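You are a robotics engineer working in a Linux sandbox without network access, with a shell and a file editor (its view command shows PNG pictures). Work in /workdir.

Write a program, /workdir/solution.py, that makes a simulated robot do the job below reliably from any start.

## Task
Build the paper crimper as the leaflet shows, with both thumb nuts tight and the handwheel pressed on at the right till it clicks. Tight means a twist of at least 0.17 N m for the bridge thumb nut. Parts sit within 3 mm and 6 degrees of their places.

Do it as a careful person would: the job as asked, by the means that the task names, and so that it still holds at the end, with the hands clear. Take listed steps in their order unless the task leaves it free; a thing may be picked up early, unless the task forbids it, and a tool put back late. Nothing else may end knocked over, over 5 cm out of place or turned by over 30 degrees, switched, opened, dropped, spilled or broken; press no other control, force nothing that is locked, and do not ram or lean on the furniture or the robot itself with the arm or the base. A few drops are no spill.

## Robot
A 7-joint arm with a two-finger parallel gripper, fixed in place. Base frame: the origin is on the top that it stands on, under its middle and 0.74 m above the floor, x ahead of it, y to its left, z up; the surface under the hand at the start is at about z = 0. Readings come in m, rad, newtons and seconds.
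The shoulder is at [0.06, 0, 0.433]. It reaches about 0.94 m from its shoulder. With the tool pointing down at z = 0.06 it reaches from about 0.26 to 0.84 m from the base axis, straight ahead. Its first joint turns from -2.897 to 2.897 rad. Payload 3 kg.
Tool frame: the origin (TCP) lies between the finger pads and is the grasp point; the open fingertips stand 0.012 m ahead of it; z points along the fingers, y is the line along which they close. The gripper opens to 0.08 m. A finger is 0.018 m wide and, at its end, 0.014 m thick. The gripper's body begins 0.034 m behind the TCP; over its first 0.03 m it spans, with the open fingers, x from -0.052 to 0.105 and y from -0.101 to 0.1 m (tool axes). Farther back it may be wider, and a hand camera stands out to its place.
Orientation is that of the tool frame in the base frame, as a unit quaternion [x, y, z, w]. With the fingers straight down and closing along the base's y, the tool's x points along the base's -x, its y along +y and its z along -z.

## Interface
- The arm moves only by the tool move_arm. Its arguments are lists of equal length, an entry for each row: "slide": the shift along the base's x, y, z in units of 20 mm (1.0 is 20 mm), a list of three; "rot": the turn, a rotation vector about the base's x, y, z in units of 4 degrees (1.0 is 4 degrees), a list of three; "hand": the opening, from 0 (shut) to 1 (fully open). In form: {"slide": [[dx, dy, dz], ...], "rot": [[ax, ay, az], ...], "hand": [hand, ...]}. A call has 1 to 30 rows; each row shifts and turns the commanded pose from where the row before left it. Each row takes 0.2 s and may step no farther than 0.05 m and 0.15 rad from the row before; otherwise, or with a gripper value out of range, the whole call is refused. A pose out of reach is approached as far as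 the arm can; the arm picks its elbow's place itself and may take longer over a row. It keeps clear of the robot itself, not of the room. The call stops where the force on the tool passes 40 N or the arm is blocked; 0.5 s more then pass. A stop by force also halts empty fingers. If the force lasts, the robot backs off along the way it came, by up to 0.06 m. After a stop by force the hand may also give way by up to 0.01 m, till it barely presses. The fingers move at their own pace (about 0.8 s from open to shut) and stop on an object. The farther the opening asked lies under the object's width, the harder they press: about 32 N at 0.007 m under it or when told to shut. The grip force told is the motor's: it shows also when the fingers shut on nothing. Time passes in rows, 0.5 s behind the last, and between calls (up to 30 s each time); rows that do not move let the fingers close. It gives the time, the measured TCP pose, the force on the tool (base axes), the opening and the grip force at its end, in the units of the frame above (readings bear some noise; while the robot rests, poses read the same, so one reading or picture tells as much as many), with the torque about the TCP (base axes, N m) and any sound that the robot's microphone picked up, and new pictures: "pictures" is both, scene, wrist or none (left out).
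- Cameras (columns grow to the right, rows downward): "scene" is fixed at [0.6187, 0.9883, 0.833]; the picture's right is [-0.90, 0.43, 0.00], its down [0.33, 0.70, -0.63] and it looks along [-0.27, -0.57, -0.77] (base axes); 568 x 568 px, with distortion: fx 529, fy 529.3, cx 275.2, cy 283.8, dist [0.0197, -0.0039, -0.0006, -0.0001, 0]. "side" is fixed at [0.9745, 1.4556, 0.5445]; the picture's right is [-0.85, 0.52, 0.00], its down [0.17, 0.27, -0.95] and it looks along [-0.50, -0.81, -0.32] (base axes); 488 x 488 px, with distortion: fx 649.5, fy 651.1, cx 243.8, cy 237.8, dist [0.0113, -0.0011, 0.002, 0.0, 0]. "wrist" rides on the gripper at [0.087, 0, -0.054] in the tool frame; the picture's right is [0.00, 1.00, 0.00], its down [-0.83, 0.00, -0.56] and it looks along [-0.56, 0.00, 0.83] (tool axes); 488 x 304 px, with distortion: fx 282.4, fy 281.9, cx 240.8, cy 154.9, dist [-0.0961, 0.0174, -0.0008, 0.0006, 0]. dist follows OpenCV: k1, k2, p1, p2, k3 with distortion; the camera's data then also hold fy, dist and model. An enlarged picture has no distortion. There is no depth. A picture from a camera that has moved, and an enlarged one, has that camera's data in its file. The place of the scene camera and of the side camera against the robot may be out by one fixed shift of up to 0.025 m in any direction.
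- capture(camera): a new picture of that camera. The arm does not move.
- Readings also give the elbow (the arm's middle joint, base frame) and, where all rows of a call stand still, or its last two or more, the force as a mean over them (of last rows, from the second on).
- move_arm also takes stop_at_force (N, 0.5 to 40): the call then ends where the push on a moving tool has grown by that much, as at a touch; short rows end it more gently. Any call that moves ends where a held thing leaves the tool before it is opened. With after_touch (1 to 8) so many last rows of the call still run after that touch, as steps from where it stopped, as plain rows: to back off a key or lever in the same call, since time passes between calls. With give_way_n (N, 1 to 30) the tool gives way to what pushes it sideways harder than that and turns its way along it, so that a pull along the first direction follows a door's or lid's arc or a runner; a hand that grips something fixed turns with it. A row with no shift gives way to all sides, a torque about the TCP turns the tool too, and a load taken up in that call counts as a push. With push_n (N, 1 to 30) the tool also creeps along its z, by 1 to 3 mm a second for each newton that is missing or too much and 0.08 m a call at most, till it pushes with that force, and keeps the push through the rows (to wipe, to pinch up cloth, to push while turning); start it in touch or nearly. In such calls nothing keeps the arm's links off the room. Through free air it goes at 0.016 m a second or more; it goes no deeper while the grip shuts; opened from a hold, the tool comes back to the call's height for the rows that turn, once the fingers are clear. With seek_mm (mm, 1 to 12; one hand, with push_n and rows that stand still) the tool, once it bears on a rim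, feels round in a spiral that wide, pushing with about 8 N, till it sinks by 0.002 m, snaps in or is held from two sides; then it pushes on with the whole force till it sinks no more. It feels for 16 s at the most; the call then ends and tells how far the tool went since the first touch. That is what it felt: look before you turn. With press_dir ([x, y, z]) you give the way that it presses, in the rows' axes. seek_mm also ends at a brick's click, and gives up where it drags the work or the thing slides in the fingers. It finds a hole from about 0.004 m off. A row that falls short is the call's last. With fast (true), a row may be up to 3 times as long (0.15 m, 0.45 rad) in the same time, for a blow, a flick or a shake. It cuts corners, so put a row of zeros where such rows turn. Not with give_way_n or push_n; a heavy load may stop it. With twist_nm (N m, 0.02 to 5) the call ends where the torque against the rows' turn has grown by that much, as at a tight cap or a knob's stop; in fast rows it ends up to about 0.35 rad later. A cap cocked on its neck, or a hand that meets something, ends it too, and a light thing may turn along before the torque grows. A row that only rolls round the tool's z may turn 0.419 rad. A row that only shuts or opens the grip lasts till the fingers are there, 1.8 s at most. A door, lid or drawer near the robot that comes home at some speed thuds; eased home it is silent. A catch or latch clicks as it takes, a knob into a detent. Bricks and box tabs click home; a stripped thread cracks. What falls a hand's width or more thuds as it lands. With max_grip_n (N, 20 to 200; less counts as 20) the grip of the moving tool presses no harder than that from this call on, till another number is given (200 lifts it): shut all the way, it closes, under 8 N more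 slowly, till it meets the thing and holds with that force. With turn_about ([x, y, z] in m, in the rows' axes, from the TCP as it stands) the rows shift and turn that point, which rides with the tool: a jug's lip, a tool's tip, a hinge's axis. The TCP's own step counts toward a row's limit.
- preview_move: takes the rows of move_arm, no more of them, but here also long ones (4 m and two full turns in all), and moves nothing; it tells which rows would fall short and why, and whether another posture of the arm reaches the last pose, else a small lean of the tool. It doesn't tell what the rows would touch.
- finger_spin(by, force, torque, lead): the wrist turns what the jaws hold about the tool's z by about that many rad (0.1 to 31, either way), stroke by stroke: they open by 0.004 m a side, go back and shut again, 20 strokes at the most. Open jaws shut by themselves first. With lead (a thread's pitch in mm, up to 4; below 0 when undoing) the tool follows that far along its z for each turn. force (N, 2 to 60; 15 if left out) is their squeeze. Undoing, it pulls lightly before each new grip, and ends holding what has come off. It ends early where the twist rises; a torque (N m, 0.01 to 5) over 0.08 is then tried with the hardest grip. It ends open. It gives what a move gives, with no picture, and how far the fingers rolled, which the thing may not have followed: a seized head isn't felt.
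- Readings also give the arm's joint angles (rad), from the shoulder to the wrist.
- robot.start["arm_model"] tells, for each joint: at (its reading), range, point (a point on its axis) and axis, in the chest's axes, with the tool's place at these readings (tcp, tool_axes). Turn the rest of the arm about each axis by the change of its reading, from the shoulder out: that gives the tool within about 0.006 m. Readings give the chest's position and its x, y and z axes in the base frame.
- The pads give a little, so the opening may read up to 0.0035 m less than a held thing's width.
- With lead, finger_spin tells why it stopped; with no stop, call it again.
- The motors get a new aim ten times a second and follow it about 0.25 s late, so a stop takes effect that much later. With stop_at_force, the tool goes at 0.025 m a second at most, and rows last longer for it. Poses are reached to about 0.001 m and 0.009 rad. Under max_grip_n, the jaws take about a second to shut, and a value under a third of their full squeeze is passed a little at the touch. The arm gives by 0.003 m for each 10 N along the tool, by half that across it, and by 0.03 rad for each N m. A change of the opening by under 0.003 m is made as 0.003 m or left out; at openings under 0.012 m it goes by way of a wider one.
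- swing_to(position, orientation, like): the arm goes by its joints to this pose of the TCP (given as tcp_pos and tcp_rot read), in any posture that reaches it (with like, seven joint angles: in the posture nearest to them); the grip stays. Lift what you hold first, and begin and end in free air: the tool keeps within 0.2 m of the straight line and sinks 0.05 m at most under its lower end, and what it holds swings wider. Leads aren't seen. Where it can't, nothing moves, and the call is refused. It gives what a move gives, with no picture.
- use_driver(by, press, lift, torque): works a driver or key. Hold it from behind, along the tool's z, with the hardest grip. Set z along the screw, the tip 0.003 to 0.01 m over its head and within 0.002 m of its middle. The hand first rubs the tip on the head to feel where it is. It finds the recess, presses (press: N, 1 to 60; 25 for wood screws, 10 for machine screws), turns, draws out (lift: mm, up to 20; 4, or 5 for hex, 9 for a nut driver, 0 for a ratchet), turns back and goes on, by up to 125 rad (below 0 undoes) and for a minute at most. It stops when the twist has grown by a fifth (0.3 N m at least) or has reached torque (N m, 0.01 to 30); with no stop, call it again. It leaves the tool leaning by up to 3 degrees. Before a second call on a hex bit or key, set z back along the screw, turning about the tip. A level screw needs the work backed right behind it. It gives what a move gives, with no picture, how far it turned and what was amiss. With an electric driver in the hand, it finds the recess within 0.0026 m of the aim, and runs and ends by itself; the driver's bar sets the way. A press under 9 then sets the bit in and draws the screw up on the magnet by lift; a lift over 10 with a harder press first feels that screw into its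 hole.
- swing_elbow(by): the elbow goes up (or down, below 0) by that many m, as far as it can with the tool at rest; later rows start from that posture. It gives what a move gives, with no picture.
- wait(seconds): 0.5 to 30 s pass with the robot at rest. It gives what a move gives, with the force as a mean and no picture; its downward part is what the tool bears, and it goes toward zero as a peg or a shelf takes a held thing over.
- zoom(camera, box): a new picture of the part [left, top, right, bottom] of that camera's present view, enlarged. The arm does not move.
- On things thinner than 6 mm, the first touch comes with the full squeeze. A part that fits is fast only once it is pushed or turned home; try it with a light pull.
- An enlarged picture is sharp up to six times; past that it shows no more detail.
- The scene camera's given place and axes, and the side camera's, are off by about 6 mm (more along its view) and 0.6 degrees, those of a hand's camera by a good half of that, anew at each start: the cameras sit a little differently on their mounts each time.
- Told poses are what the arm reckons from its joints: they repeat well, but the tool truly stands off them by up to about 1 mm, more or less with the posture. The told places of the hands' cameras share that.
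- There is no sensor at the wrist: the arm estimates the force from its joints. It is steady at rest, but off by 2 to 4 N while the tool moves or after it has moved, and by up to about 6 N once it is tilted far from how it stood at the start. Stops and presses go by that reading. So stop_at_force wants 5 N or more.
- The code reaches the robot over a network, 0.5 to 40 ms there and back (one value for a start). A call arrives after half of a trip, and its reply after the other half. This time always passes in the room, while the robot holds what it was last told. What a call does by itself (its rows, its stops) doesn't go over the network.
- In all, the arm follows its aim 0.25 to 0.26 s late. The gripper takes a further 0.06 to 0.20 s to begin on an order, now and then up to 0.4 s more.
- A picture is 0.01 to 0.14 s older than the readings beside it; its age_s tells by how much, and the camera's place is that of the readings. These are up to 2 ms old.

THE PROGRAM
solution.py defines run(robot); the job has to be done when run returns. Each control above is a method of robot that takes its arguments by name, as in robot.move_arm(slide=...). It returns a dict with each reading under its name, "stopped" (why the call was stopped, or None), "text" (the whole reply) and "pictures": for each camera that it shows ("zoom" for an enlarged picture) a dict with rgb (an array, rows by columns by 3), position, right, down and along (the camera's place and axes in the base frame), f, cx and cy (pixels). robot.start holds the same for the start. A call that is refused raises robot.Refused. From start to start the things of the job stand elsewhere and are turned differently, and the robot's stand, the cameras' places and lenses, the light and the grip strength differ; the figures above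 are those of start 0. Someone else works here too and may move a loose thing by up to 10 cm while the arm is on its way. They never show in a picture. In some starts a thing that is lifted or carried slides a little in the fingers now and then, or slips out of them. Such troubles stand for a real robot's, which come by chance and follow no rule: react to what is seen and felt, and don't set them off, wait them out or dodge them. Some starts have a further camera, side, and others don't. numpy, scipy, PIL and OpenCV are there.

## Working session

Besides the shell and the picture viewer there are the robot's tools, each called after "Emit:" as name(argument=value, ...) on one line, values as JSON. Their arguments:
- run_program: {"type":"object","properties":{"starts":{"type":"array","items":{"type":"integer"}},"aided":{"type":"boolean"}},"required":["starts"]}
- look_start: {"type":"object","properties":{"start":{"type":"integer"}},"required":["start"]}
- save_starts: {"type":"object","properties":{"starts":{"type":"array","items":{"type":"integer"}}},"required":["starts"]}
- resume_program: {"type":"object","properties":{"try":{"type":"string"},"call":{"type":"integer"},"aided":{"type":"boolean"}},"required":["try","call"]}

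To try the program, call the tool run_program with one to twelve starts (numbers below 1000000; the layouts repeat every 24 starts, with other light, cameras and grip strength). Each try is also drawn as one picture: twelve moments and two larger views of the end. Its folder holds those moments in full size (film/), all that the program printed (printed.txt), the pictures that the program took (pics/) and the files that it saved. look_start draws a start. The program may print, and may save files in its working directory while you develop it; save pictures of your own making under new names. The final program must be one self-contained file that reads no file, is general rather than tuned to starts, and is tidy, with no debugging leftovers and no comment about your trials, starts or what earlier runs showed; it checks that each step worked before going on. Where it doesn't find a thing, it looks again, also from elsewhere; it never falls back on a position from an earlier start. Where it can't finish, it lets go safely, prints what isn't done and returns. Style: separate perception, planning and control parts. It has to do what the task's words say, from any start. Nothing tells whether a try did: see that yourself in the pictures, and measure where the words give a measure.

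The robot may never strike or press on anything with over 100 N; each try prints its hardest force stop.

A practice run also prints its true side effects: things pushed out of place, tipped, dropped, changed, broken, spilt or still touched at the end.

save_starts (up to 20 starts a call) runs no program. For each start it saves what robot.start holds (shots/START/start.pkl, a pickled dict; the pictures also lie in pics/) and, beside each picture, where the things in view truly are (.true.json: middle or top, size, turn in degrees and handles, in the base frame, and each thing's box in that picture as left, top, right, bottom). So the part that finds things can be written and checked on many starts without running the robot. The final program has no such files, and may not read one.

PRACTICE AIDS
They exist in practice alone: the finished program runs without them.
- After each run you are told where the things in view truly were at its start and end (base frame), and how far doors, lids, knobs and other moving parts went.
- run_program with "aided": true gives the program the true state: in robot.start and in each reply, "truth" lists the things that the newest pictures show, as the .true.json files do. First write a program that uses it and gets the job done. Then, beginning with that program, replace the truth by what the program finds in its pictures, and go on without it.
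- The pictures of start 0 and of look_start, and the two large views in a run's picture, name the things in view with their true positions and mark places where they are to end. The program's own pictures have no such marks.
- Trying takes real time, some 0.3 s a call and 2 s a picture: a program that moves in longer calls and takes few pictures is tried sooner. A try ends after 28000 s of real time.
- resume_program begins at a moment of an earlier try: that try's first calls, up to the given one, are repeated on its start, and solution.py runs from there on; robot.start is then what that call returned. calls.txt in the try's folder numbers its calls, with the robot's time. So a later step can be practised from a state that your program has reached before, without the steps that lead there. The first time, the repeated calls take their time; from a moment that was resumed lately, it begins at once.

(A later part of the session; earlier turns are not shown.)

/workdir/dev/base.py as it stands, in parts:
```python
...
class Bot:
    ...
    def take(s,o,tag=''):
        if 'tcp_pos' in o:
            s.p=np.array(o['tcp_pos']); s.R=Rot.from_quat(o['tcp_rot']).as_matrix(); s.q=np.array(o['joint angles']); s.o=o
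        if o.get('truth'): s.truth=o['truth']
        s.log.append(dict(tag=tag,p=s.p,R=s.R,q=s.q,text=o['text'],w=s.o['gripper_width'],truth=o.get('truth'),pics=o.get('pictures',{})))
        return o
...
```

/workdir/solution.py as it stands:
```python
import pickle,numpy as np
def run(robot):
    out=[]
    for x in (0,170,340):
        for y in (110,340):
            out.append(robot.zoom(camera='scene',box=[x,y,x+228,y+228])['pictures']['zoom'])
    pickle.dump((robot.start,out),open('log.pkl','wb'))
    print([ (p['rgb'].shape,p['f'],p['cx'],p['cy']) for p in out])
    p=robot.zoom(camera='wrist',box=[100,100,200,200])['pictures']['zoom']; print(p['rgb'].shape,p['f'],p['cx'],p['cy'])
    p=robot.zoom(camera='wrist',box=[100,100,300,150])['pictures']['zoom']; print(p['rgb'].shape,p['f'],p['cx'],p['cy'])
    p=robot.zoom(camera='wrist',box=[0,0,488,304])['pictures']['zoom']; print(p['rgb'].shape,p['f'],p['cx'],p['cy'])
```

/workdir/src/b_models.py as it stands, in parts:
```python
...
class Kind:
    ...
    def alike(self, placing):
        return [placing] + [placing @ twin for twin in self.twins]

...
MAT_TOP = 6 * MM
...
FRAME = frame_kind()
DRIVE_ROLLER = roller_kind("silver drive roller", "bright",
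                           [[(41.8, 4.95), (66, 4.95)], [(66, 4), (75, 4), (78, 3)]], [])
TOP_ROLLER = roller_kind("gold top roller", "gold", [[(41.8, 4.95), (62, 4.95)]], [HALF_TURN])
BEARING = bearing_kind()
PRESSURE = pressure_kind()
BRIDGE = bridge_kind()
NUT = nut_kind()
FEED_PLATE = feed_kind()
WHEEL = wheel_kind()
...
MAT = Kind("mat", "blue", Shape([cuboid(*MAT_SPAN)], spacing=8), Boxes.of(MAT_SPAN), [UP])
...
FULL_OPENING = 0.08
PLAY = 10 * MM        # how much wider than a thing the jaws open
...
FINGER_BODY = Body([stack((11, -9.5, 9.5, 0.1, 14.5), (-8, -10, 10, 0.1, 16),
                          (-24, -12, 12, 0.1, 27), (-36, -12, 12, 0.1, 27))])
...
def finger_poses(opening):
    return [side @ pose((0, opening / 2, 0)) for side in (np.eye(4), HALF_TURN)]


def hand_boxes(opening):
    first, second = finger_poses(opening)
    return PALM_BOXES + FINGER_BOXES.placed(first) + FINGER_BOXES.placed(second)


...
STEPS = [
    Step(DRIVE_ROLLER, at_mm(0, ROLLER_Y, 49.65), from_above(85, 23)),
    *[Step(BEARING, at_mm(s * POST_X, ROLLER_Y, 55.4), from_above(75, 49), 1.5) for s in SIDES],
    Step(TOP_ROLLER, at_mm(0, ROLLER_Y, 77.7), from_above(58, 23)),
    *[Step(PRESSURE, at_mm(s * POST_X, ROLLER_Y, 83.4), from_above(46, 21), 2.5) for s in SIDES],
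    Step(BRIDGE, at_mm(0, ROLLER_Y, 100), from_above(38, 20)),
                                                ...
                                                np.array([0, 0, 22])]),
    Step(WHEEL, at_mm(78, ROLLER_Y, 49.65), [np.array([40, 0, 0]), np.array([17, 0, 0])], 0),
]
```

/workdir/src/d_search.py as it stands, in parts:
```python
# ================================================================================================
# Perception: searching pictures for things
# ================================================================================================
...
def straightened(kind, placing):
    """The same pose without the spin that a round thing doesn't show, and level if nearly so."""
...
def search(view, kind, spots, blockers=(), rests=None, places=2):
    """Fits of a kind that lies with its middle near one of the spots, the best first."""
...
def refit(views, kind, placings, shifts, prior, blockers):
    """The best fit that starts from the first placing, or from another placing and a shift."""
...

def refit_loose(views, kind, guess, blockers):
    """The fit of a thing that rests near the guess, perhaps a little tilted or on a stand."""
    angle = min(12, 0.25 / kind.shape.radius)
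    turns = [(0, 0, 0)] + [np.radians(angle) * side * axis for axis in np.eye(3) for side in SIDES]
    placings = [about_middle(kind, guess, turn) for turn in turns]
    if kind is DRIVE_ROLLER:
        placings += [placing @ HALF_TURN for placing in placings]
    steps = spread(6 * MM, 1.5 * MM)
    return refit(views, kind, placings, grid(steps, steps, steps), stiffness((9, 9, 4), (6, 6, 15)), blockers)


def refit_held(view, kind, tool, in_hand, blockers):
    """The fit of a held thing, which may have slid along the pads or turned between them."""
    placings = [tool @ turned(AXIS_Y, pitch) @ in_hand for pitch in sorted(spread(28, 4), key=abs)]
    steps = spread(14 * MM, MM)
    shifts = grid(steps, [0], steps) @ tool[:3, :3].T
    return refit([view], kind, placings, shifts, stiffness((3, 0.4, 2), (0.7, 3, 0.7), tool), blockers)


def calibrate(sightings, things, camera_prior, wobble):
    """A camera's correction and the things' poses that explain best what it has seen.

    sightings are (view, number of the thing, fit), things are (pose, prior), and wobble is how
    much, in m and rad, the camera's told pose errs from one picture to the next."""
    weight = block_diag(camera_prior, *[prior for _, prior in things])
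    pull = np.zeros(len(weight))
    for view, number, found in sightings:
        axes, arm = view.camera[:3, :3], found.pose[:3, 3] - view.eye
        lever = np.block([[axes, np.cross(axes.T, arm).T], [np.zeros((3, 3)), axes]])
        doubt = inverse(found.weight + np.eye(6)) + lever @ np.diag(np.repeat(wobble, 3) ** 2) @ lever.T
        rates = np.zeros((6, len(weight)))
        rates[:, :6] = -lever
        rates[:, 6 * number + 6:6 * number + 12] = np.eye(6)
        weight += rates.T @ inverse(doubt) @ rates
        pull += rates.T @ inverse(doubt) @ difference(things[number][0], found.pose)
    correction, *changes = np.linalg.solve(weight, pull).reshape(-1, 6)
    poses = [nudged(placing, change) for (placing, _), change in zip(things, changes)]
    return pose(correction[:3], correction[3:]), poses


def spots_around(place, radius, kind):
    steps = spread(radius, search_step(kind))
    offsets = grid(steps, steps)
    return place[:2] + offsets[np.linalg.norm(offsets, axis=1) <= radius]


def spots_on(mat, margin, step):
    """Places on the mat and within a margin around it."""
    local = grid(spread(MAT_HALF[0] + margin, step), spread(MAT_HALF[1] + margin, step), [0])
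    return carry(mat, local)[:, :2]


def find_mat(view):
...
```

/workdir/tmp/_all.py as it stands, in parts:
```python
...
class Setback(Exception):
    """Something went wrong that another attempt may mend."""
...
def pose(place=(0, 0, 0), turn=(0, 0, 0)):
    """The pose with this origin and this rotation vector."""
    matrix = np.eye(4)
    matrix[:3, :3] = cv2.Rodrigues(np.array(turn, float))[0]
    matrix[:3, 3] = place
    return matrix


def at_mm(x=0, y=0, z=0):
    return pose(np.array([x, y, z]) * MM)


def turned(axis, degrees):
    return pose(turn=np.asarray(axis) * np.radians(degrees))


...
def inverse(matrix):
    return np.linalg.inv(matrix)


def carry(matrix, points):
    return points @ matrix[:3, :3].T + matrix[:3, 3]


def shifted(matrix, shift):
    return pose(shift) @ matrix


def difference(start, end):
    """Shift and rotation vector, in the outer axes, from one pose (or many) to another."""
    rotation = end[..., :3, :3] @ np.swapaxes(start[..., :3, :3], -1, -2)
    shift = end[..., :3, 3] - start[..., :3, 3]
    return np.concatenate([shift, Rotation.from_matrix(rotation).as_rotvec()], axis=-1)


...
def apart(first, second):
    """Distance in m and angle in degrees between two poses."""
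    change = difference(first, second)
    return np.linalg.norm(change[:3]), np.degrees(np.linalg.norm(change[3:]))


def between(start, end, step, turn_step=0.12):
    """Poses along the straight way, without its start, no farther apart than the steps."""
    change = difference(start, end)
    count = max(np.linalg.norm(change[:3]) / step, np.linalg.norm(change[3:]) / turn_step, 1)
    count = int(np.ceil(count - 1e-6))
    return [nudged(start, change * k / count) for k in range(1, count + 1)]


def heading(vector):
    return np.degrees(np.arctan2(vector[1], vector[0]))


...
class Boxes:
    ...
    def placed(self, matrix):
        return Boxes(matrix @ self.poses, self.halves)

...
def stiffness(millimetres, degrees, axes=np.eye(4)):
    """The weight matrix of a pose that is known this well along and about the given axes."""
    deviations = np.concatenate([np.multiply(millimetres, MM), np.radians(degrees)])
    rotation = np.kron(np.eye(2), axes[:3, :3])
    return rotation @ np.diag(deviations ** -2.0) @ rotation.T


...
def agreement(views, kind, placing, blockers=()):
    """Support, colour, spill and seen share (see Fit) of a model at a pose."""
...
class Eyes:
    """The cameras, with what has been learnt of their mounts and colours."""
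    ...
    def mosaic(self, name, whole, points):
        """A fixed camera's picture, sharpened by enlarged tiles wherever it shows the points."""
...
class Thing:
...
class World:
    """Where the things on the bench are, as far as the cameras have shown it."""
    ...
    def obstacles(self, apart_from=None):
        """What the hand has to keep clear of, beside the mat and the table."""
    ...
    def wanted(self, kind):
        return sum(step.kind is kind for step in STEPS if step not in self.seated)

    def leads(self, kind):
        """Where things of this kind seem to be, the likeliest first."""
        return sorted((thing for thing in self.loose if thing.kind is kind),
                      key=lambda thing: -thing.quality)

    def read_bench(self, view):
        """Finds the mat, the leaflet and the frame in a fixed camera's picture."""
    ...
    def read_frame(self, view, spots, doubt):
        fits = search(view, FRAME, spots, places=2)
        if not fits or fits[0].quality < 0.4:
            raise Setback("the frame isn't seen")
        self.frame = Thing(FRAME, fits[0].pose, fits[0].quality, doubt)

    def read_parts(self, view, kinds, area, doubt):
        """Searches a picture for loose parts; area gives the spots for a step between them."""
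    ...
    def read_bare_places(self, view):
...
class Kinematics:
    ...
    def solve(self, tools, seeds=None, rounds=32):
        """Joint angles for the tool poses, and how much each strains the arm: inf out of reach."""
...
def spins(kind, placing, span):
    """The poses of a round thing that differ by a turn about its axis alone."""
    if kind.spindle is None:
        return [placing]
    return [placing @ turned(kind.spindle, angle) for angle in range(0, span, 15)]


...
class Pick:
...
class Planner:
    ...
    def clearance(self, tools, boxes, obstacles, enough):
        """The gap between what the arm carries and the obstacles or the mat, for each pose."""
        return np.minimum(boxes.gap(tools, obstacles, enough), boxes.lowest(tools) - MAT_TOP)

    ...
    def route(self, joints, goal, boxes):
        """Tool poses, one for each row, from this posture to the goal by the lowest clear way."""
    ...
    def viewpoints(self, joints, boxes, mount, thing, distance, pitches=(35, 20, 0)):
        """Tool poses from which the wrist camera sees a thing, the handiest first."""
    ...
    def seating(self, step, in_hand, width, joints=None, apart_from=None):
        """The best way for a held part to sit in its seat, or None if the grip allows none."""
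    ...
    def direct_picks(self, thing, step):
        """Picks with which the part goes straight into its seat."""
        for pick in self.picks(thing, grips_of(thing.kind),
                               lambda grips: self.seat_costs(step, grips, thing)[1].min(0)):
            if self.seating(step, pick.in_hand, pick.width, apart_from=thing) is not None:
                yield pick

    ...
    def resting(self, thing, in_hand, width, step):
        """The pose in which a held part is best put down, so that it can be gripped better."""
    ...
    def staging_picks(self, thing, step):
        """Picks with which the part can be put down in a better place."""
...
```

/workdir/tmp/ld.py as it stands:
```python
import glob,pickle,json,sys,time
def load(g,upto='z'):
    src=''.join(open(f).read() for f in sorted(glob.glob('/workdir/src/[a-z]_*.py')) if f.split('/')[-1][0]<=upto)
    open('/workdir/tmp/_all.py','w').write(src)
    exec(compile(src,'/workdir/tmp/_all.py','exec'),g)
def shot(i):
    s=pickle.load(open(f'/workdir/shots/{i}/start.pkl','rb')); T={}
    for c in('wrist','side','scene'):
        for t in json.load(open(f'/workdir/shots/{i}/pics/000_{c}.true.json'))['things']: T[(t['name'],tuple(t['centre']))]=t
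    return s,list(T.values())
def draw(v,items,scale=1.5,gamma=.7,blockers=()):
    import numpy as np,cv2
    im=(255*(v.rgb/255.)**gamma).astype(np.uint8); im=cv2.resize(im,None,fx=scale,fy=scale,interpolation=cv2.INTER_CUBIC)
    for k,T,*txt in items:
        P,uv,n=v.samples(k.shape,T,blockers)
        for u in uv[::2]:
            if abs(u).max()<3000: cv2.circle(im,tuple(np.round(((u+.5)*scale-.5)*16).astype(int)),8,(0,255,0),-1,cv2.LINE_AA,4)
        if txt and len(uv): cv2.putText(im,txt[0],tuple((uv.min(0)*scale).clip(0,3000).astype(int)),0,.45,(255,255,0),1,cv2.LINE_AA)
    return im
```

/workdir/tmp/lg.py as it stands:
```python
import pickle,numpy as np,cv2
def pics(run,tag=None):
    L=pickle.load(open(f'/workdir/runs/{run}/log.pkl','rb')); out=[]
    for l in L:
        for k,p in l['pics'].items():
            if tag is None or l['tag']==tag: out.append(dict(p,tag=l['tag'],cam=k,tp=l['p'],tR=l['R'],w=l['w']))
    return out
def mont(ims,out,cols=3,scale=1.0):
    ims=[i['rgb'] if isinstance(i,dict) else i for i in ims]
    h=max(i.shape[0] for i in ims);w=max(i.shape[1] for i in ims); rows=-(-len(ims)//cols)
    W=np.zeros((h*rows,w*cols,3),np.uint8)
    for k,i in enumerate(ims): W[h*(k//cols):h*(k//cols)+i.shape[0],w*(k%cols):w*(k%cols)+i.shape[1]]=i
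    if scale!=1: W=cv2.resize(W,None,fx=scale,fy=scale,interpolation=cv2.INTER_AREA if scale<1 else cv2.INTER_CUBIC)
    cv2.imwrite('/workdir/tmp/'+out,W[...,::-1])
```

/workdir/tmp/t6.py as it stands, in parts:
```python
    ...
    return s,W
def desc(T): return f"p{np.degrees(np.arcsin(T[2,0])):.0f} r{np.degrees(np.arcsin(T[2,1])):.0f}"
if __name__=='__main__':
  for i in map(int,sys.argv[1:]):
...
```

View /workdir/tmp/a.png

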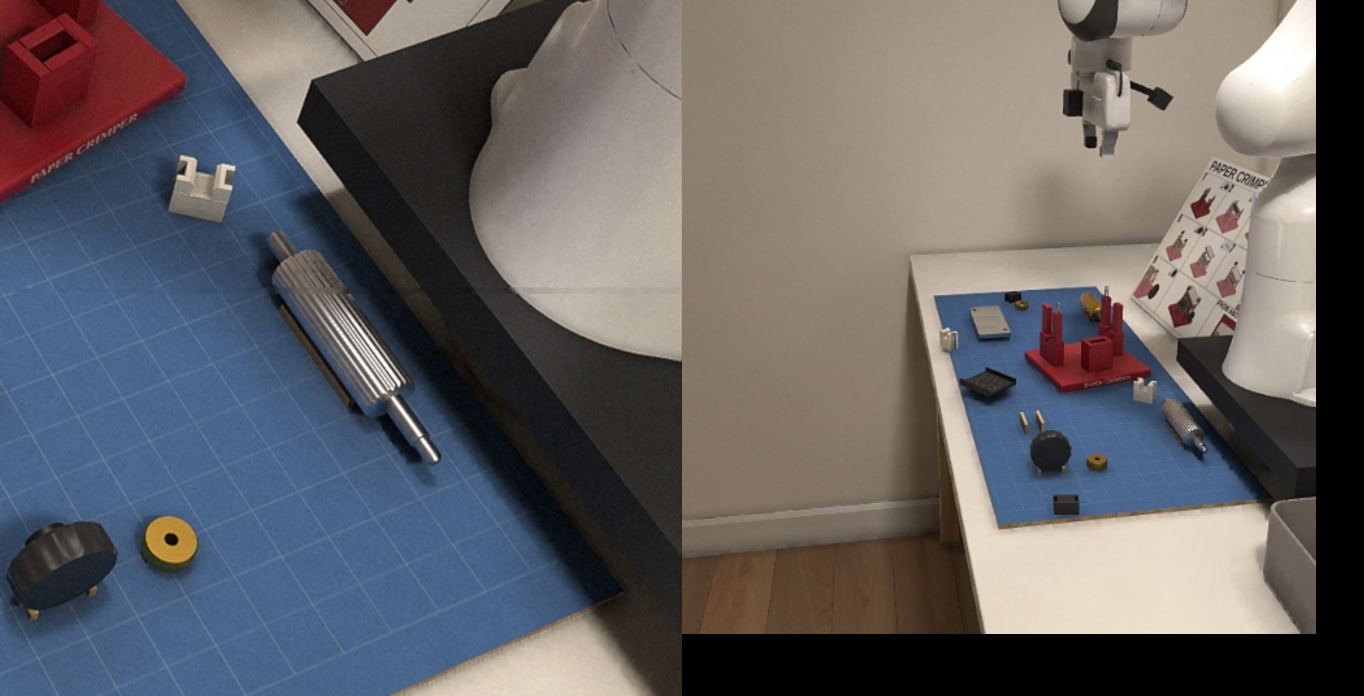

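```bash
cd /workdir/src
cat > g_control.py <<'E'
# ================================================================================================
# Control: the arm
# ================================================================================================

class Arm:
    """Moves the arm and keeps its latest readings."""

    def __init__(self, robot):
        self.robot = robot
        self.asked = FULL_OPENING
        self.read(robot.start)

    def read(self, reply):
        self.tool = pose(reply["tcp_pos"], Rotation.from_quat(reply["tcp_rot"]).as_rotvec())
        self.joints = np.array(reply["joint angles"])
        self.opening = reply["gripper_width"]
        self.force = np.array(reply["ft_force"])
        self.stopped, self.text = reply["stopped"], reply["text"]

    def rows(self, poses):
        poses = np.array([self.tool, *poses])
        steps = difference(poses[:-1], poses[1:])
        return {"slide": (steps[:, :3] / 0.02).tolist(),
                "rot": (steps[:, 3:] / np.radians(4)).tolist(),
                "hand": [self.asked / FULL_OPENING] * len(steps)}

    def can_follow(self, poses):
        stride = max(2, int(np.ceil(len(poses) / 28)))
        try:
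            reply = self.robot.preview_move(**self.rows(poses[::-stride][::-1]))
        except self.robot.Refused:
            return False
        return "fall short" not in reply["text"]

    def follow(self, poses, **options):
        """Goes through these poses, a row for each. Tells whether nothing stopped it."""
        while poses:
            count = int(np.ceil(len(poses) / np.ceil(len(poses) / 27)))
            rows = (between(self.tool, poses[0], 0.049, 0.149) + poses[1:count])[:30]
            self.read(self.robot.move_arm(**self.rows(rows), pictures="none", **options))
            if self.stopped:
                return False
            poses = poses[count:]
        return True

    def glide(self, *stations, step=0.012, **options):
        """Goes straight through these poses."""
        legs = zip((self.tool, *stations), stations)
        return self.follow([tool for leg in legs for tool in between(*leg, step, 0.06)], **options)

    def settle(self, goal):
        """Takes out what is left between the tool and a pose that it has come to."""
        distance, angle = apart(self.tool, goal)
        return distance < 0.25 * MM and angle < 0.3 or self.follow(between(self.tool, goal, 0.01, 0.05) + [goal])

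    def grip(self, opening):
        self.asked = min(opening, FULL_OPENING)
        for _ in range(3):
            before = self.opening
            self.follow([self.tool] * 2)
            if abs(self.opening - self.asked) < 1.5 * MM or abs(self.opening - before) < 0.5 * MM:
                break

    def spin(self, **options):
        self.read(self.robot.finger_spin(**options))
        self.asked = self.opening


E
cat > h_job.py <<'E'
# ================================================================================================
# The job
# ================================================================================================

PART_KINDS = [BRIDGE, DRIVE_ROLLER, TOP_ROLLER, FEED_PLATE, WHEEL, NUT, BEARING, PRESSURE]
SURE = 0.5                # the quality from which a close fit is believed
THREAD_PITCH = 1.0        # mm
NUT_TORQUE = 0.26         # N m


class Builder:
    """Does the leaflet's steps, looking before and after each move that matters."""

    def __init__(self, robot):
        self.arm = Arm(robot)
        self.eyes = Eyes(robot, self.arm.tool)
        self.world = World()
        self.planner = Planner(robot.start, self.world)
        self.home = self.arm.tool
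        self.held = None          # the thing in the jaws, with its pose in the tool frame
        self.width = None

    # -- Moving ----------------------------------------------------------------------------------

    def boxes(self):
        hand = hand_boxes(max(self.arm.opening, self.arm.asked))
        return hand if self.held is None else hand + self.held.kind.boxes.placed(self.held.pose)

    def blockers(self, apart_from=None):
        blockers = self.world.blockers(apart_from)
        blockers += [(FINGER_BODY, self.arm.tool @ finger) for finger in finger_poses(self.arm.opening)]
        if self.held not in (None, apart_from):
            blockers.append((self.held.kind.shape, self.arm.tool @ self.held.pose))
        return blockers

    def check(self, arrived):
        """After a move: is the held part still there, and was the way free?"""
        if self.held is not None and self.arm.opening < self.width - 6 * MM:
            name, self.held = self.held.kind.name, None
            raise Setback(f"the {name} has left the jaws")
        if not arrived:
            raise Setback(f"the arm was stopped: {self.arm.stopped}")

    def way_to(self, goal, beyond=()):
        rows = self.planner.route(self.arm.joints, goal, self.boxes())
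        return rows if rows and self.arm.can_follow(rows + [tool for tool in beyond for _ in range(2)]) else None

    def drive(self, rows):
        self.check(self.arm.follow(rows + rows[-1:]))
        if apart(self.arm.tool, rows[-1])[0] > 0.01:
            raise Setback("the arm fell short")

    def travel(self, *goals):
        """Goes to the first of these poses that it can get to."""
        rows = next(filter(None, map(self.way_to, goals[:8])), None)
        if rows is None:
            raise Setback("there is no clear way")
        self.drive(rows)

    def face(self, thing, distance):
        self.travel(*self.planner.viewpoints(self.arm.joints, self.boxes(), self.eyes.mount, thing, distance))

    def close_up(self, points, margin):
        return self.eyes.close_up(self.arm.tool, points, margin)

    # -- Finding things --------------------------------------------------------------------------

    def find_frame(self):
        self.face(self.world.frame, 0.32)
        view = self.eyes.whole("wrist")
        self.world.read_frame(view, spots_around(self.world.frame.middle, 0.13, FRAME), 3 * MM)

    def calibrate_wrist(self):
        """Learns how the wrist camera really sits, from looks at the frame from several sides."""
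        frame = self.world.frame
        choices = self.planner.viewpoints(self.arm.joints, self.boxes(), self.eyes.mount, frame, 0.23, (0, 35, 20))[:45]
        chosen = choices[:1]
        while len(chosen) < 5:
            chosen.append(max(choices, key=lambda tool: min(apart(tool, other)[1] for other in chosen)))
        rolls = self.planner.kinematics.solve(np.array(chosen))[0][:, 6]
        order = np.argsort(rolls * np.sign(rolls.mean() - self.arm.joints[6]))
        sightings = []
        for rows in filter(None, (self.way_to(chosen[index]) for index in order)):
            self.drive(rows)
            view = self.close_up(frame.corners, 5 * MM)
            found = refit_frame(view, frame.pose, self.blockers(frame), stiffness((8, 8, 8), (2, 2, 2)), 9 * MM)
            if found.quality < SURE:
                raise Setback("the frame isn't where it was")
            sightings.append((view, 0, found))
        if len(sightings) < 3:
            raise Setback("the frame can't be seen from enough sides")
        level = pose((*frame.pose[:2, 3], MAT_TOP)) @ turned(UP, heading(frame.pose[:3, 0]))
        correction, (frame.pose,) = calibrate(sightings, [(level, stiffness((20, 20, 1), (0.2, 0.2, 5)))],
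                                              stiffness((3, 3, 3), (0.5, 0.5, 0.5)), (0.3 * MM, 1e-3))
        self.eyes.corrections["wrist"] = self.eyes.corrections["wrist"] @ correction
        frame.doubt = 0.0

    def calibrate_fixed(self, name):
        """Learns how a fixed camera really sits, from the frame and the mat. Gives its view."""
        world, whole = self.world, self.eyes.whole(name)
        fits = search(whole, FRAME, spots_around(world.frame.middle, 0.06, FRAME), places=1)
        mat = find_mat(whole)
        if not fits or mat is None:
            raise Setback(f"the {name} camera doesn't see the frame")
        view = self.eyes.mosaic(name, whole, np.insert(spots_on(mat, 0.06, 0.02), 2, 0.02, axis=1))
        free = stiffness((50, 50, 50), (2, 2, 2))
        sightings = [(view, 0, fit([view], FRAME, fits[0].pose, free, slack=5 * MM)),
                     (whole, 1, fit([whole], MAT, mat, free, slack=0.02))]
        things = [(world.frame.pose, stiffness((0.5, 0.5, 0.5), (0.1, 0.1, 0.3))),
                  (mat, stiffness((100, 100, 0.3), (0.05, 0.05, 5)))]
        correction = calibrate(sightings, things, stiffness((20, 20, 20), (0.7, 0.7, 0.7)), (1e-4, 1e-4))[0]
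        self.eyes.corrections[name] = self.eyes.corrections[name] @ correction
        view.camera = whole.camera = whole.camera @ correction
        return whole, view

    def prepare(self):
        self.world.read_bench(self.eyes.whole("scene"))
        self.find_frame()
        self.calibrate_wrist()
        self.travel(self.home)
        whole, view = self.calibrate_fixed("scene")
        frame = self.world.frame
        self.world.read_bench(whole)
        self.world.frame = frame
        self.read_survey(view, PART_KINDS)

    def read_survey(self, view, kinds):
        self.world.read_parts(view, kinds, lambda step: spots_on(self.world.mat, 0.1, step), 3 * MM)
        self.world.read_bare_places(view)

    def survey(self, kind):
        self.travel(self.home)
        whole = self.eyes.whole("scene")
        view = self.eyes.mosaic("scene", whole, np.insert(spots_on(self.world.mat, 0.06, 0.02), 2, 0.02, axis=1))
        self.read_survey(view, [other for other in PART_KINDS if self.world.wanted(other)])

    def inspect(self, thing):
        """Looks closely at a loose part, and around it if it isn't there. Gives the view."""
        kind = thing.kind
        self.face(thing, max(0.17, 2.8 * kind.shape.radius))
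        view = self.close_up(thing.corners, 0.03)
        fits = search(view, kind, spots_around(thing.middle, 0.022, kind), self.blockers(thing), places=1)
        found = refit_loose([view], kind, fits[0].pose if fits else thing.pose, self.blockers(thing))
        if found.quality < SURE:
            self.world.loose.remove(thing)
            self.world.ruled_out.append(thing)
            raise Setback(f"the {kind.name} isn't where it was")
        thing.pose, thing.quality, thing.doubt = found.pose, 1.0, 0.0
        return view

    def measure_held(self):
        """Looks how the part sits in the jaws."""
        held, tool = self.held, self.arm.tool
        view = self.close_up(carry(tool, held.corners), 8 * MM)
        found = refit_held(view, held.kind, tool, held.pose, self.blockers(held))
        if found.quality < 0.3:
            raise Setback(f"the {held.kind.name} can't be made out in the jaws")
        held.pose = inverse(tool) @ found.pose

    def measure_frame(self):
        frame = self.world.frame
        view = self.close_up(frame.corners, 0)
        found = refit_frame(view, frame.pose, self.blockers(frame), stiffness((3, 3, 0.4), (0.15, 0.15, 1.5)), 3 * MM)
        if found.quality < SURE:
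            raise Setback("the frame isn't where it was")
        frame.pose = found.pose
        return view

    # -- Handling --------------------------------------------------------------------------------

    def approach(self, picks):
        """Goes to the stand-off of the first pick that it can get to, and gives that pick."""
        for pick in itertools.islice(picks, 8):
            self.arm.asked = min(pick.width + PLAY, FULL_OPENING)
            rows = self.way_to(pick.stand_off, (pick.tool, pick.lifted))
            if rows:
                self.drive(rows)
                return pick
        return None

    def take(self, thing, view, pick):
        """From the stand-off: looks once more, closes in, grips and lifts."""
        kind = thing.kind
        second = self.close_up(thing.corners, 0.012)
        found = refit_loose([view, second], kind, thing.pose, self.blockers(thing))
        if agreement([second], kind, found.pose, self.blockers(thing))[0] < SURE:
            raise Setback(f"the {kind.name} isn't where it was")
        thing.pose = found.pose
        placings = spins(kind, straightened(kind, thing.pose), 360)
        placings = [twin for placing in placings for twin in kind.alike(placing)]
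        tool = min((placing @ inverse(pick.in_hand) for placing in placings), key=lambda tool: apart(tool, pick.tool)[1])
        pick = Pick(tool, pick.width, pick.in_hand, pick.cost)
        self.arm.grip(pick.width + PLAY)
        self.check(self.arm.glide(pick.tool @ pose((0, 0, -0.035))))
        if not self.arm.glide(pick.tool, step=5 * MM, stop_at_force=9):
            self.arm.glide(pick.stand_off)
            raise Setback(f"the fingers met something on their way to the {kind.name}")
        self.arm.settle(pick.tool)
        self.arm.grip(0)
        if not -4.5 * MM < self.arm.opening - pick.width < 1.5 * MM:
            self.arm.grip(pick.width + PLAY)
            self.arm.glide(pick.stand_off)
            raise Setback(f"the jaws didn't shut properly on the {kind.name}")
        self.world.loose.remove(thing)
        self.held, self.width = Thing(kind, pick.in_hand), pick.width
        self.check(self.arm.glide(pick.lifted, step=6 * MM))

    def let_go(self):
        self.arm.grip(self.width + PLAY)
        self.held = None

    def put_down(self, step):
        """Sets the held part on a bare place of the mat."""
        self.measure_held()
        held = self.held
        here = Thing(held.kind, self.arm.tool @ held.pose)
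        placing = self.planner.resting(here, held.pose, self.width, step)
        if placing is None:
            raise Setback(f"there is no place for the {held.kind.name}")
        self.travel(shifted(placing, UP * 0.025) @ inverse(held.pose))
        self.measure_held()
        tool = placing @ inverse(held.pose)
        self.arm.glide(shifted(tool, UP * 8 * MM))
        self.arm.glide(shifted(tool, -UP * 0.7 * MM), step=1.5 * MM, stop_at_force=7)
        self.let_go()
        self.world.loose.append(Thing(held.kind, placing, 2.0, 2 * MM))
        self.check(self.arm.glide(self.arm.tool @ pose((0, 0, -STAND_OFF))))

    def fetch(self, step):
        """Gets the step's part into the jaws, with a grip that lets it go into its seat."""
        while self.held is None:
            if not self.world.leads(step.kind):
                self.survey(step.kind)
            if not self.world.leads(step.kind):
                raise Setback(f"no {step.kind.name} is seen")
            thing = self.world.leads(step.kind)[0]
            view = self.inspect(thing)
            pick = self.approach(self.planner.direct_picks(thing, step))
            if pick:
                self.take(thing, view, pick)
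                break
            pick = self.approach(self.planner.staging_picks(thing, step))
            if pick is None:
                raise Setback(f"the {step.kind.name} can't be gripped")
            self.take(thing, view, pick)
            self.put_down(step)

    def aim(self, station):
        """The tool pose that puts the held part at this pose in the frame."""
        return self.world.frame.pose @ station @ inverse(self.held.pose)

    def line_up(self, step):
        """Brings the held part to the last halt on its way, by sight. Gives the stations."""
        seat = self.planner.seating(step, self.held.pose, self.width, self.arm.joints)
        if seat is None:
            self.put_down(step)
            raise Setback(f"the {step.kind.name} needs another grip")
        stations = step.stations(seat)
        self.travel(self.aim(stations[0]))
        self.measure_held()
        self.measure_frame()
        self.check(self.arm.glide(*map(self.aim, stations[:-1])))
        for _ in range(3):
            self.measure_held()
            self.measure_frame()
            distance, angle = apart(self.aim(stations[-2]), self.arm.tool)
            self.check(self.arm.settle(self.aim(stations[-2])))
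            if distance < 1.5 * MM and angle < 1.5:
                return stations
        raise Setback(f"the {step.kind.name} doesn't keep still in the jaws")

    def insert(self, step, stations):
        goal = self.aim(stations[-1])
        self.arm.glide(goal, step=1.6 * MM, stop_at_force=12)
        self.check(True)
        if apart(self.arm.tool, goal)[0] > 2.5 * MM:
            self.arm.glide(self.aim(stations[-2]), step=4 * MM)
            raise Setback(f"the {step.kind.name} jammed")

    def screw(self, step, stations):
        self.arm.glide(self.aim(at_mm(z=7) @ stations[-1]), step=1.0 * MM, stop_at_force=6)
        self.check(True)
        for _ in range(4):
            self.arm.spin(by=31, force=15, torque=NUT_TORQUE, lead=THREAD_PITCH)
            if self.arm.stopped:
                break

    def press(self, step, stations):
        self.arm.glide(self.aim(at_mm(x=-8) @ stations[-1]), step=1.0 * MM, stop_at_force=30)
        self.check(True)

    def install(self, step):
        stations = self.line_up(step)
        {NUT: self.screw, WHEEL: self.press}.get(step.kind, self.insert)(step, stations)
        rise = self.aim(stations[0])[2, 3] - self.aim(stations[-1])[2, 3]
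        self.let_go()
        self.world.seated.append(step)
        self.check(self.arm.glide(shifted(self.arm.tool, UP * max(rise, 0.05))))

    def confirm(self, step):
        built = self.world.things()[-len(self.world.loose) - 1]
        self.world.seated.remove(step)
        self.measure_frame()
        view = self.close_up(built.corners, 0.015)
        found = refit_seated(view, step, self.world.frame.pose, self.blockers())
        self.world.seated.append(step)

    def do(self, step):
        for _ in range(3):
            try:
                self.fetch(step)
                self.install(step)
                self.confirm(step)
                return
            except Setback as setback:
                print(f"{step.kind.name}: {setback}")
        raise Setback("given up")


def run(robot):
    builder = Builder(robot)
    builder.prepare()
    for step in STEPS:
        builder.do(step)
    builder.travel(builder.home)
E
python - <<'E'
s=open('d_search.py').read()
s=s.replace('''def calibrate(sightings''','''def refit_frame(view, guess, blockers, prior, slack):
    first = fit([view], FRAME, guess, prior, blockers, slack=slack)
    return fit([view], FRAME, first.pose, prior, blockers, guess, 1.2 * MM)


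def refit_seated(view, step, frame, blockers):
    """The fit of a part that is in its seat, or on the last stretch of its way there."""
    way = frame[:3, :3] @ step.way[-1] * MM
    shifts = np.linspace(0 * way, way, int(np.linalg.norm(way) / MM))
    prior = stiffness((1, 1, 2), (2, 2, 2), frame)
    return refit([view], step.kind, [frame @ step.seat], shifts, prior, blockers)


def calibrate(sightings''')
open('d_search.py','w').write(s)
s=open('b_models.py').read()
s=s.replace("[np.array([40, 0, 0]), np.array([17, 0, 0])], 0)","[np.array([30, 0, 95]), np.array([30, 0, 0]),\n                                             np.array([17, 0, 0])], 0)")
open('b_models.py','w').write(s)
E
cat > ../dev/tail.py <<'E'


# ---------------- DEV ONLY ----------------
import pickle, time, sys, os, traceback
KN = {k.name: k for k in PART_KINDS + [FRAME, MAT]}
class _Pick(pickle.Pickler):
    def persistent_id(s, o):
        if isinstance(o, Kind): return ('k', o.name)
        if isinstance(o, Step): return ('s', STEPS.index(o))
        if isinstance(o, Spy): return ('r', 0)
        if isinstance(o, type) and o.__name__ in globals() and globals()[o.__name__] is o: return ('c', o.__name__)
        if isinstance(o, Body):
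            for n, k in KN.items():
                if k.shape is o: return ('b', n)
            for n, v in globals().items():
                if v is o: return ('c', n)
    def reducer_override(s, o):
        if isinstance(o, View): return View, (o.rgb, o.camera, o.focal, o.centre, o.mat_colour)
        return NotImplemented
class _Unpick(pickle.Unpickler):
    def persistent_load(s, p):
        return {'k': lambda n: KN[n], 's': lambda i: STEPS[i], 'r': lambda _: SPY[0], 'c': lambda n: globals()[n], 'b': lambda n: KN[n].shape}[p[0]](p[1])
def dump(o, f):
    with open(f, 'wb') as h: _Pick(h).dump(o)
def undump(f):
    with open(f, 'rb') as h: return _Unpick(h).load()
SPY = [None]; FITS = []
class Spy:
    def __init__(s, r): s.r = r; s.start = r.start; s.Refused = r.Refused; s.n = 0; s.log = []; s.truth = r.start.get('truth'); s.t = 0; s.last = r.start
    def __getattr__(s, name):
        def call(**kw):
            s.n += 1
            try: o = getattr(s.r, name)(**kw)
            except s.Refused as e:
                print(f'  #{s.n} REFUSED {name} {e}'); s.log.append((name, kw, str(e))); raise
            s.log.append((name, kw, {k: v for k, v in o.items() if k != 'pictures'}))
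            if o.get('truth'): s.truth = o['truth']
            s.t = o.get('time_s', s.t)
            extra = [l for l in o['text'].split('\n') if not any(l.strip().startswith(k) for k in ('time_s', 'tcp_', 'ft_', 'gripper_w', 'grasp_f', 'joint', 'elbow', 'chest', 'mean force', 'every row'))]
            if name not in ('zoom', 'capture') and (extra or o['stopped'] or 'stop_at_force' in kw):
                print(f"  #{s.n} {name} {({k: v for k, v in kw.items() if k not in ('slide', 'rot', 'hand', 'pictures')})} z{o.get('tcp_pos', [0]*3)[2]} f{o.get('ft_force')} w{o.get('gripper_width')} {o['stopped']} {' '.join(extra)[:400]}")
            return o
        return call
def _wrap_fit(name):
    f = globals()[name]
    def g(*a, **k):
        t0 = time.time(); r = f(*a, **k)
        views = a[0] if isinstance(a[0], list) else [a[0]]
        kind = FRAME if name == 'refit_frame' else a[1].kind if name == 'refit_seated' else a[1]
        ref = a[1] if name == 'refit_frame' else a[2] @ a[1].seat if name == 'refit_seated' else a[2] @ a[3] if name == 'refit_held' else a[2]
        axes = a[2] if name in ('refit_held', 'refit_seated') else np.eye(4)
        d = difference(ref, r.pose); d[:3] = carry(r.pose, kind.shape.middle) - carry(ref, kind.shape.middle)
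        d = np.r_[d[:3] @ axes[:3, :3] * 1e3, np.degrees(d[3:] @ axes[:3, :3])]
        print(f"  #{SPY[0].n} [{len(FITS)}] {name[6:]} {kind.name.split()[-1]} q{r.quality:.2f} (s{r.support:.2f} c{r.colour:.2f} v{r.seen:.2f}) d{' '.join(f'{x:.1f}' for x in d)}" + (f" at {np.round(carry(r.pose, kind.shape.middle) * 1e3, 1)}" if name == 'refit_loose' else ''))
        blockers = [x for x in a if isinstance(x, list) and x and isinstance(x[0], tuple)]
        FITS.append((name, views, kind, r.pose, blockers[0] if blockers else [], a))
        return r
    globals()[name] = g
for _n in ('refit_frame', 'refit_loose', 'refit_held', 'refit_seated'): _wrap_fit(_n)
def _wrap_method(name, show=lambda *a: ''):
    f = getattr(Builder, name, None)
    def g(self, *a, **k):
        print(f"#{SPY[0].n} t{SPY[0].t:.0f} {name} {show(self, *a)}")
        if name in ('do', 'screw', 'press', 'fetch'): dump((self, name, a), f'state_{SPY[0].n}.pkl')
        return f(self, *a, **k)
    if f: setattr(Builder, name, g)
def _desc(T): return f"p{np.degrees(np.arcsin(T[2,0])):.0f} r{np.degrees(np.arcsin(T[2,1])):.0f}"
_wrap_method('do', lambda s, st: f'===== {STEPS.index(st)} {st.kind.name}')
_wrap_method('take', lambda s, th, v, p, *r: f"{th.kind.name} {_desc(p.tool)} w{p.width*1e3:.0f} {np.round(carry(p.in_hand, np.array(th.kind.waist) * MM)[::2] * 1e3)} c{p.cost:.1f}")
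for _n in ('put_down', 'survey', 'find_frame', 'screw', 'press', 'insert'): _wrap_method(_n)
_run = run
def run(robot):
    SPY[0] = Spy(robot); t0 = time.time()
    try: DEV(SPY[0])
    except BaseException: traceback.print_exc(file=sys.stdout)
    print('calls', SPY[0].n, 'sim', SPY[0].t, 'cpu', round(time.process_time()))
    dump(FITS, 'fits.pkl'); pickle.dump(SPY[0].log, open('log.pkl', 'wb'))
def DEV(robot): _run(robot)
def resumed(robot, path):
    b, name, a = undump(path); b.arm.read(robot.start); return b, name, a
E
cat > ../build.sh <<'E'
#!/bin/bash
# build.sh [dev [extra.py]]
cd /workdir; cat src/[a-z]_*.py > solution.py
if [ "$1" = dev ]; then cat dev/tail.py >> solution.py; [ -n "$2" ] && cat "$2" >> solution.py; fi
python -m py_compile solution.py && wc -l solution.py
E
chmod +x ../build.sh; ../build.sh dev
```

```text
2030 solution.py
```

Emit:
run_program(starts=[6])

```text
start 6: the program ran to its end; ended at 108 s after 55 calls; force stops 0; side effects: none; picture: runs/008_start6/film.png
truly, at the start (base frame, m): paper crimper frame middle [0.481, 0.141, 0.064], turned 94.0 degrees; silver drive roller middle [0.592, 0.366, 0.024], turned -55.0 degrees; gold top roller middle [0.276, 0.05, 0.024], turned -44.0 degrees; white bearing block middle [0.308, -0.097, 0.02], turned -11.0 degrees; black pressure block middle [0.266, -0.032, 0.014], turned 51.0 degrees; white bearing block middle [0.677, 0.278, 0.02], turned -45.0 degrees; black pressure block middle [0.788, 0.344, 0.014], turned -174.0 degrees; silver bridge middle [0.424, -0.071, 0.017], turned 45.0 degrees; black feed plate middle [0.686, 0.191, 0.02], turned 45.0 degrees; bridge thumb nut middle [0.251, -0.091, 0.012], turned -86.0 degrees; bridge thumb nut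 middle [0.636, 0.332, 0.012], turned -44.0 degrees; black handwheel middle [0.761, 0.266, 0.034], turned -136.0 degrees; paper crimper leaflet middle [0.312, 0.365, 0.133], turned 53.0 degrees; blue project board middle [0.509, 0.127, 0.011], turned 45.0 degrees
truly, at the end (base frame, m): paper crimper frame middle [0.481, 0.141, 0.064], turned 94.0 degrees; silver drive roller middle [0.462, 0.147, 0.056], turned 4.0 degrees; gold top roller middle [0.276, 0.05, 0.024], turned -42.0 degrees; white bearing block middle [0.308, -0.097, 0.02], turned -11.0 degrees; black pressure block middle [0.266, -0.032, 0.014], turned 51.0 degrees; white bearing block middle [0.677, 0.278, 0.02], turned -45.0 degrees; black pressure block middle [0.788, 0.344, 0.014], turned -174.0 degrees; silver bridge middle [0.424, -0.071, 0.017], turned 45.0 degrees; black feed plate middle [0.686, 0.191, 0.02], turned 45.0 degrees; bridge thumb nut middle [0.251, -0.091, 0.012], turned -86.0 degrees; bridge thumb nut middle [0.636, 0.332, 0.012], turned -44.0 degrees; black handwheel middle [0.761, 0.266, 0.034], turned -136.0 degrees; blue project board middle [0.509, 0.127, 0.011], turned 45.0 degrees; paper crimper leaflet middle [0.312, 0.365, 0.133], turned 53.0 degrees
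#1 t0 find_frame 
  #7 [0] frame frame q0.85 (s0.76 c0.99 v1.00) d2.0 -2.7 -0.9 0.4 -0.2 0.0
  #10 [1] frame frame q0.86 (s0.81 c0.83 v1.00) d0.6 0.4 -2.3 -0.0 0.0 0.0
  #13 [2] frame frame q0.82 (s0.75 c0.86 v1.00) d0.6 1.8 -2.4 -0.3 -0.0 0.1
  #16 [3] frame frame q0.84 (s0.74 c0.99 v1.00) d-1.0 2.5 -0.9 -0.4 -0.3 0.1
  #19 [4] frame frame q0.84 (s0.74 c0.99 v1.00) d-2.7 -2.2 -1.0 0.1 -0.7 -0.0
#29 t42 do ===== 0 silver drive roller
  #32 [5] loose roller q0.81 (s0.69 c1.00 v1.00) d-0.1 0.2 -0.2 0.2 0.5 0.1 at [592.9 366.1  21.2]
#34 t82 take silver drive roller p0 r0 w28 [-10.   6.] c0.6
  #35 [6] loose roller q0.76 (s0.62 c0.96 v1.00) d-0.1 0.0 1.1 0.3 -0.4 -0.2 at [592.9 366.2  22.3]
  #38 move_arm {'stop_at_force': 9} z0.0276 f[-0.6, 0.5, 0.4] w0.0384 None 
  #45 [7] held roller q0.69 (s0.57 c0.96 v0.63) d-1.0 -0.4 -1.9 -0.1 -2.3 -0.2
  #46 [8] frame frame q0.80 (s0.71 c0.89 v0.70) d0.3 -0.1 0.1 -0.0 0.0 -0.1
  #48 [9] held roller q0.71 (s0.68 c0.76 v0.47) d-0.0 -0.1 -0.3 -0.0 -1.1 0.1
  #49 [10] frame frame q0.73 (s0.76 c0.70 v0.56) d-0.4 0.0 -0.0 0.0 0.1 0.2
#50 t101 insert 
  #51 move_arm {'stop_at_force': 12} z0.0631 f[-0.6, 4.7, 2.1] w0.027 None 
  #54 [11] frame frame q0.70 (s0.65 c0.75 v0.99) d0.4 -0.0 0.0 -0.0 -0.1 -0.2
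  #55 [12] seated roller q0.65 (s0.50 c0.89 v0.77) d0.5 0.8 -1.7 1.0 0.6 0.2
#55 t108 do ===== 1 white bearing block
white bearing block: there is no clear way
white bearing block: there is no clear way
white bearing block: there is no clear way
Traceback (most recent call last):
  File "solution.py", line 2024, in run
    try: DEV(SPY[0])
         ~~~^^^^^^^^
  File "solution.py", line 2028, in DEV
    def DEV(robot): _run(robot)
                    ~~~~^^^^^^^
  File "solution.py", line 1949, in run
    builder.do(step)
    ~~~~~~~~~~^^^^^^
  File "solution.py", line 2015, in g
    return f(self, *a, **k)
  File "solution.py", line 1942, in do
    raise Setback("given up")
<run_path>.Setback: given up
calls 55 sim 108.0 cpu 48
```

```bash
cd /workdir; python - <<'E'
s=open('dev/tail.py').read()
s=s.replace('''    SPY[0] = Spy(robot); t0 = time.time()
    try: DEV(SPY[0])
    except BaseException: traceback.print_exc(file=sys.stdout)
    print('calls', SPY[0].n, 'sim', SPY[0].t, 'cpu', round(time.process_time()))
''','''    SPY[0] = Spy(robot); t0 = time.time(); out = sys.stdout; sys.stdout = open('dev.txt', 'w', buffering=1)
    try: DEV(SPY[0])
    except BaseException as e: traceback.print_exc(file=sys.stdout); print('EXC', repr(e), file=out)
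    print('calls', SPY[0].n, 'sim', SPY[0].t, 'cpu', round(time.process_time()), 'wall', round(time.time() - t0))
    sys.stdout.close(); sys.stdout = out
    print(''.join(l[:150] for l in open('dev.txt') if l[0] not in ' #')[-900:])
''')
open('dev/tail.py','w').write(s)
E
cat > tmp/dv.py <<'E'
import os; os.environ['OMP_NUM_THREADS']='1'; os.environ['OPENBLAS_NUM_THREADS']='1'
import glob,sys
from ld import draw,shot
from lg import mont
_src=''.join(open(f).read() for f in sorted(glob.glob('/workdir/src/[a-z]_*.py')))+open('/workdir/dev/tail.py').read()
open('/workdir/tmp/_all.py','w').write(_src); exec(compile(_src,'/workdir/tmp/_all.py','exec'))
def rd(r):
    return sorted(glob.glob(f'/workdir/runs/{int(r):03d}_*' if str(r).isdigit() else f'/workdir/runs/*{r}'))[-1]
def state(r,n=None):
    fs=sorted(glob.glob(rd(r)+'/state_*.pkl'),key=lambda f:int(f.split('_')[-1][:-4]))
    return undump(fs[-1] if n is None else rd(r)+f'/state_{n}.pkl')
def fits(r): return undump(rd(r)+'/fits.pkl')
def show(r,idx,cols=3,scale=1.0,gamma=.7):
    F=fits(r); ims=[]
    for i in idx:
        name,views,kind,T,B,a=F[i]; im=draw(views[-1],[(kind,T)],scale,gamma,B); cv2.putText(im,f'{i} {name[6:]}',(3,15),0,.5,(255,255,0)); ims.append(im)
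    mont(ims,'a.png',cols)
if __name__=='__main__': show(sys.argv[1],list(map(int,sys.argv[2:])))
E
cd tmp; python dv.py 8 5 6 7 8 9 10 11 12 0; cat > t9.py <<'E'
from dv import *
b,n,a=state(8); P=b.planner; W=b.world
th=W.leads(BEARING)[0]; vs=P.viewpoints(b.arm.joints,b.boxes(),b.eyes.mount,th,.17); print(len(vs))
print(P.clearance(b.arm.tool[None],b.boxes(),W.obstacles(),.03))
print([None if r is None else len(r) for r in [P.route(b.arm.joints,v,b.boxes()) for v in vs[:4]]])
E
python t9.py; tail -5 ../runs/008_start6/calls.txt
```

```text
107
[0.02770166]
[None, None, None, None]
51 104.2 s move_arm
52 105.9 s move_arm
53 108.0 s move_arm
54 108.1 s zoom
55 108.4 s zoom
```

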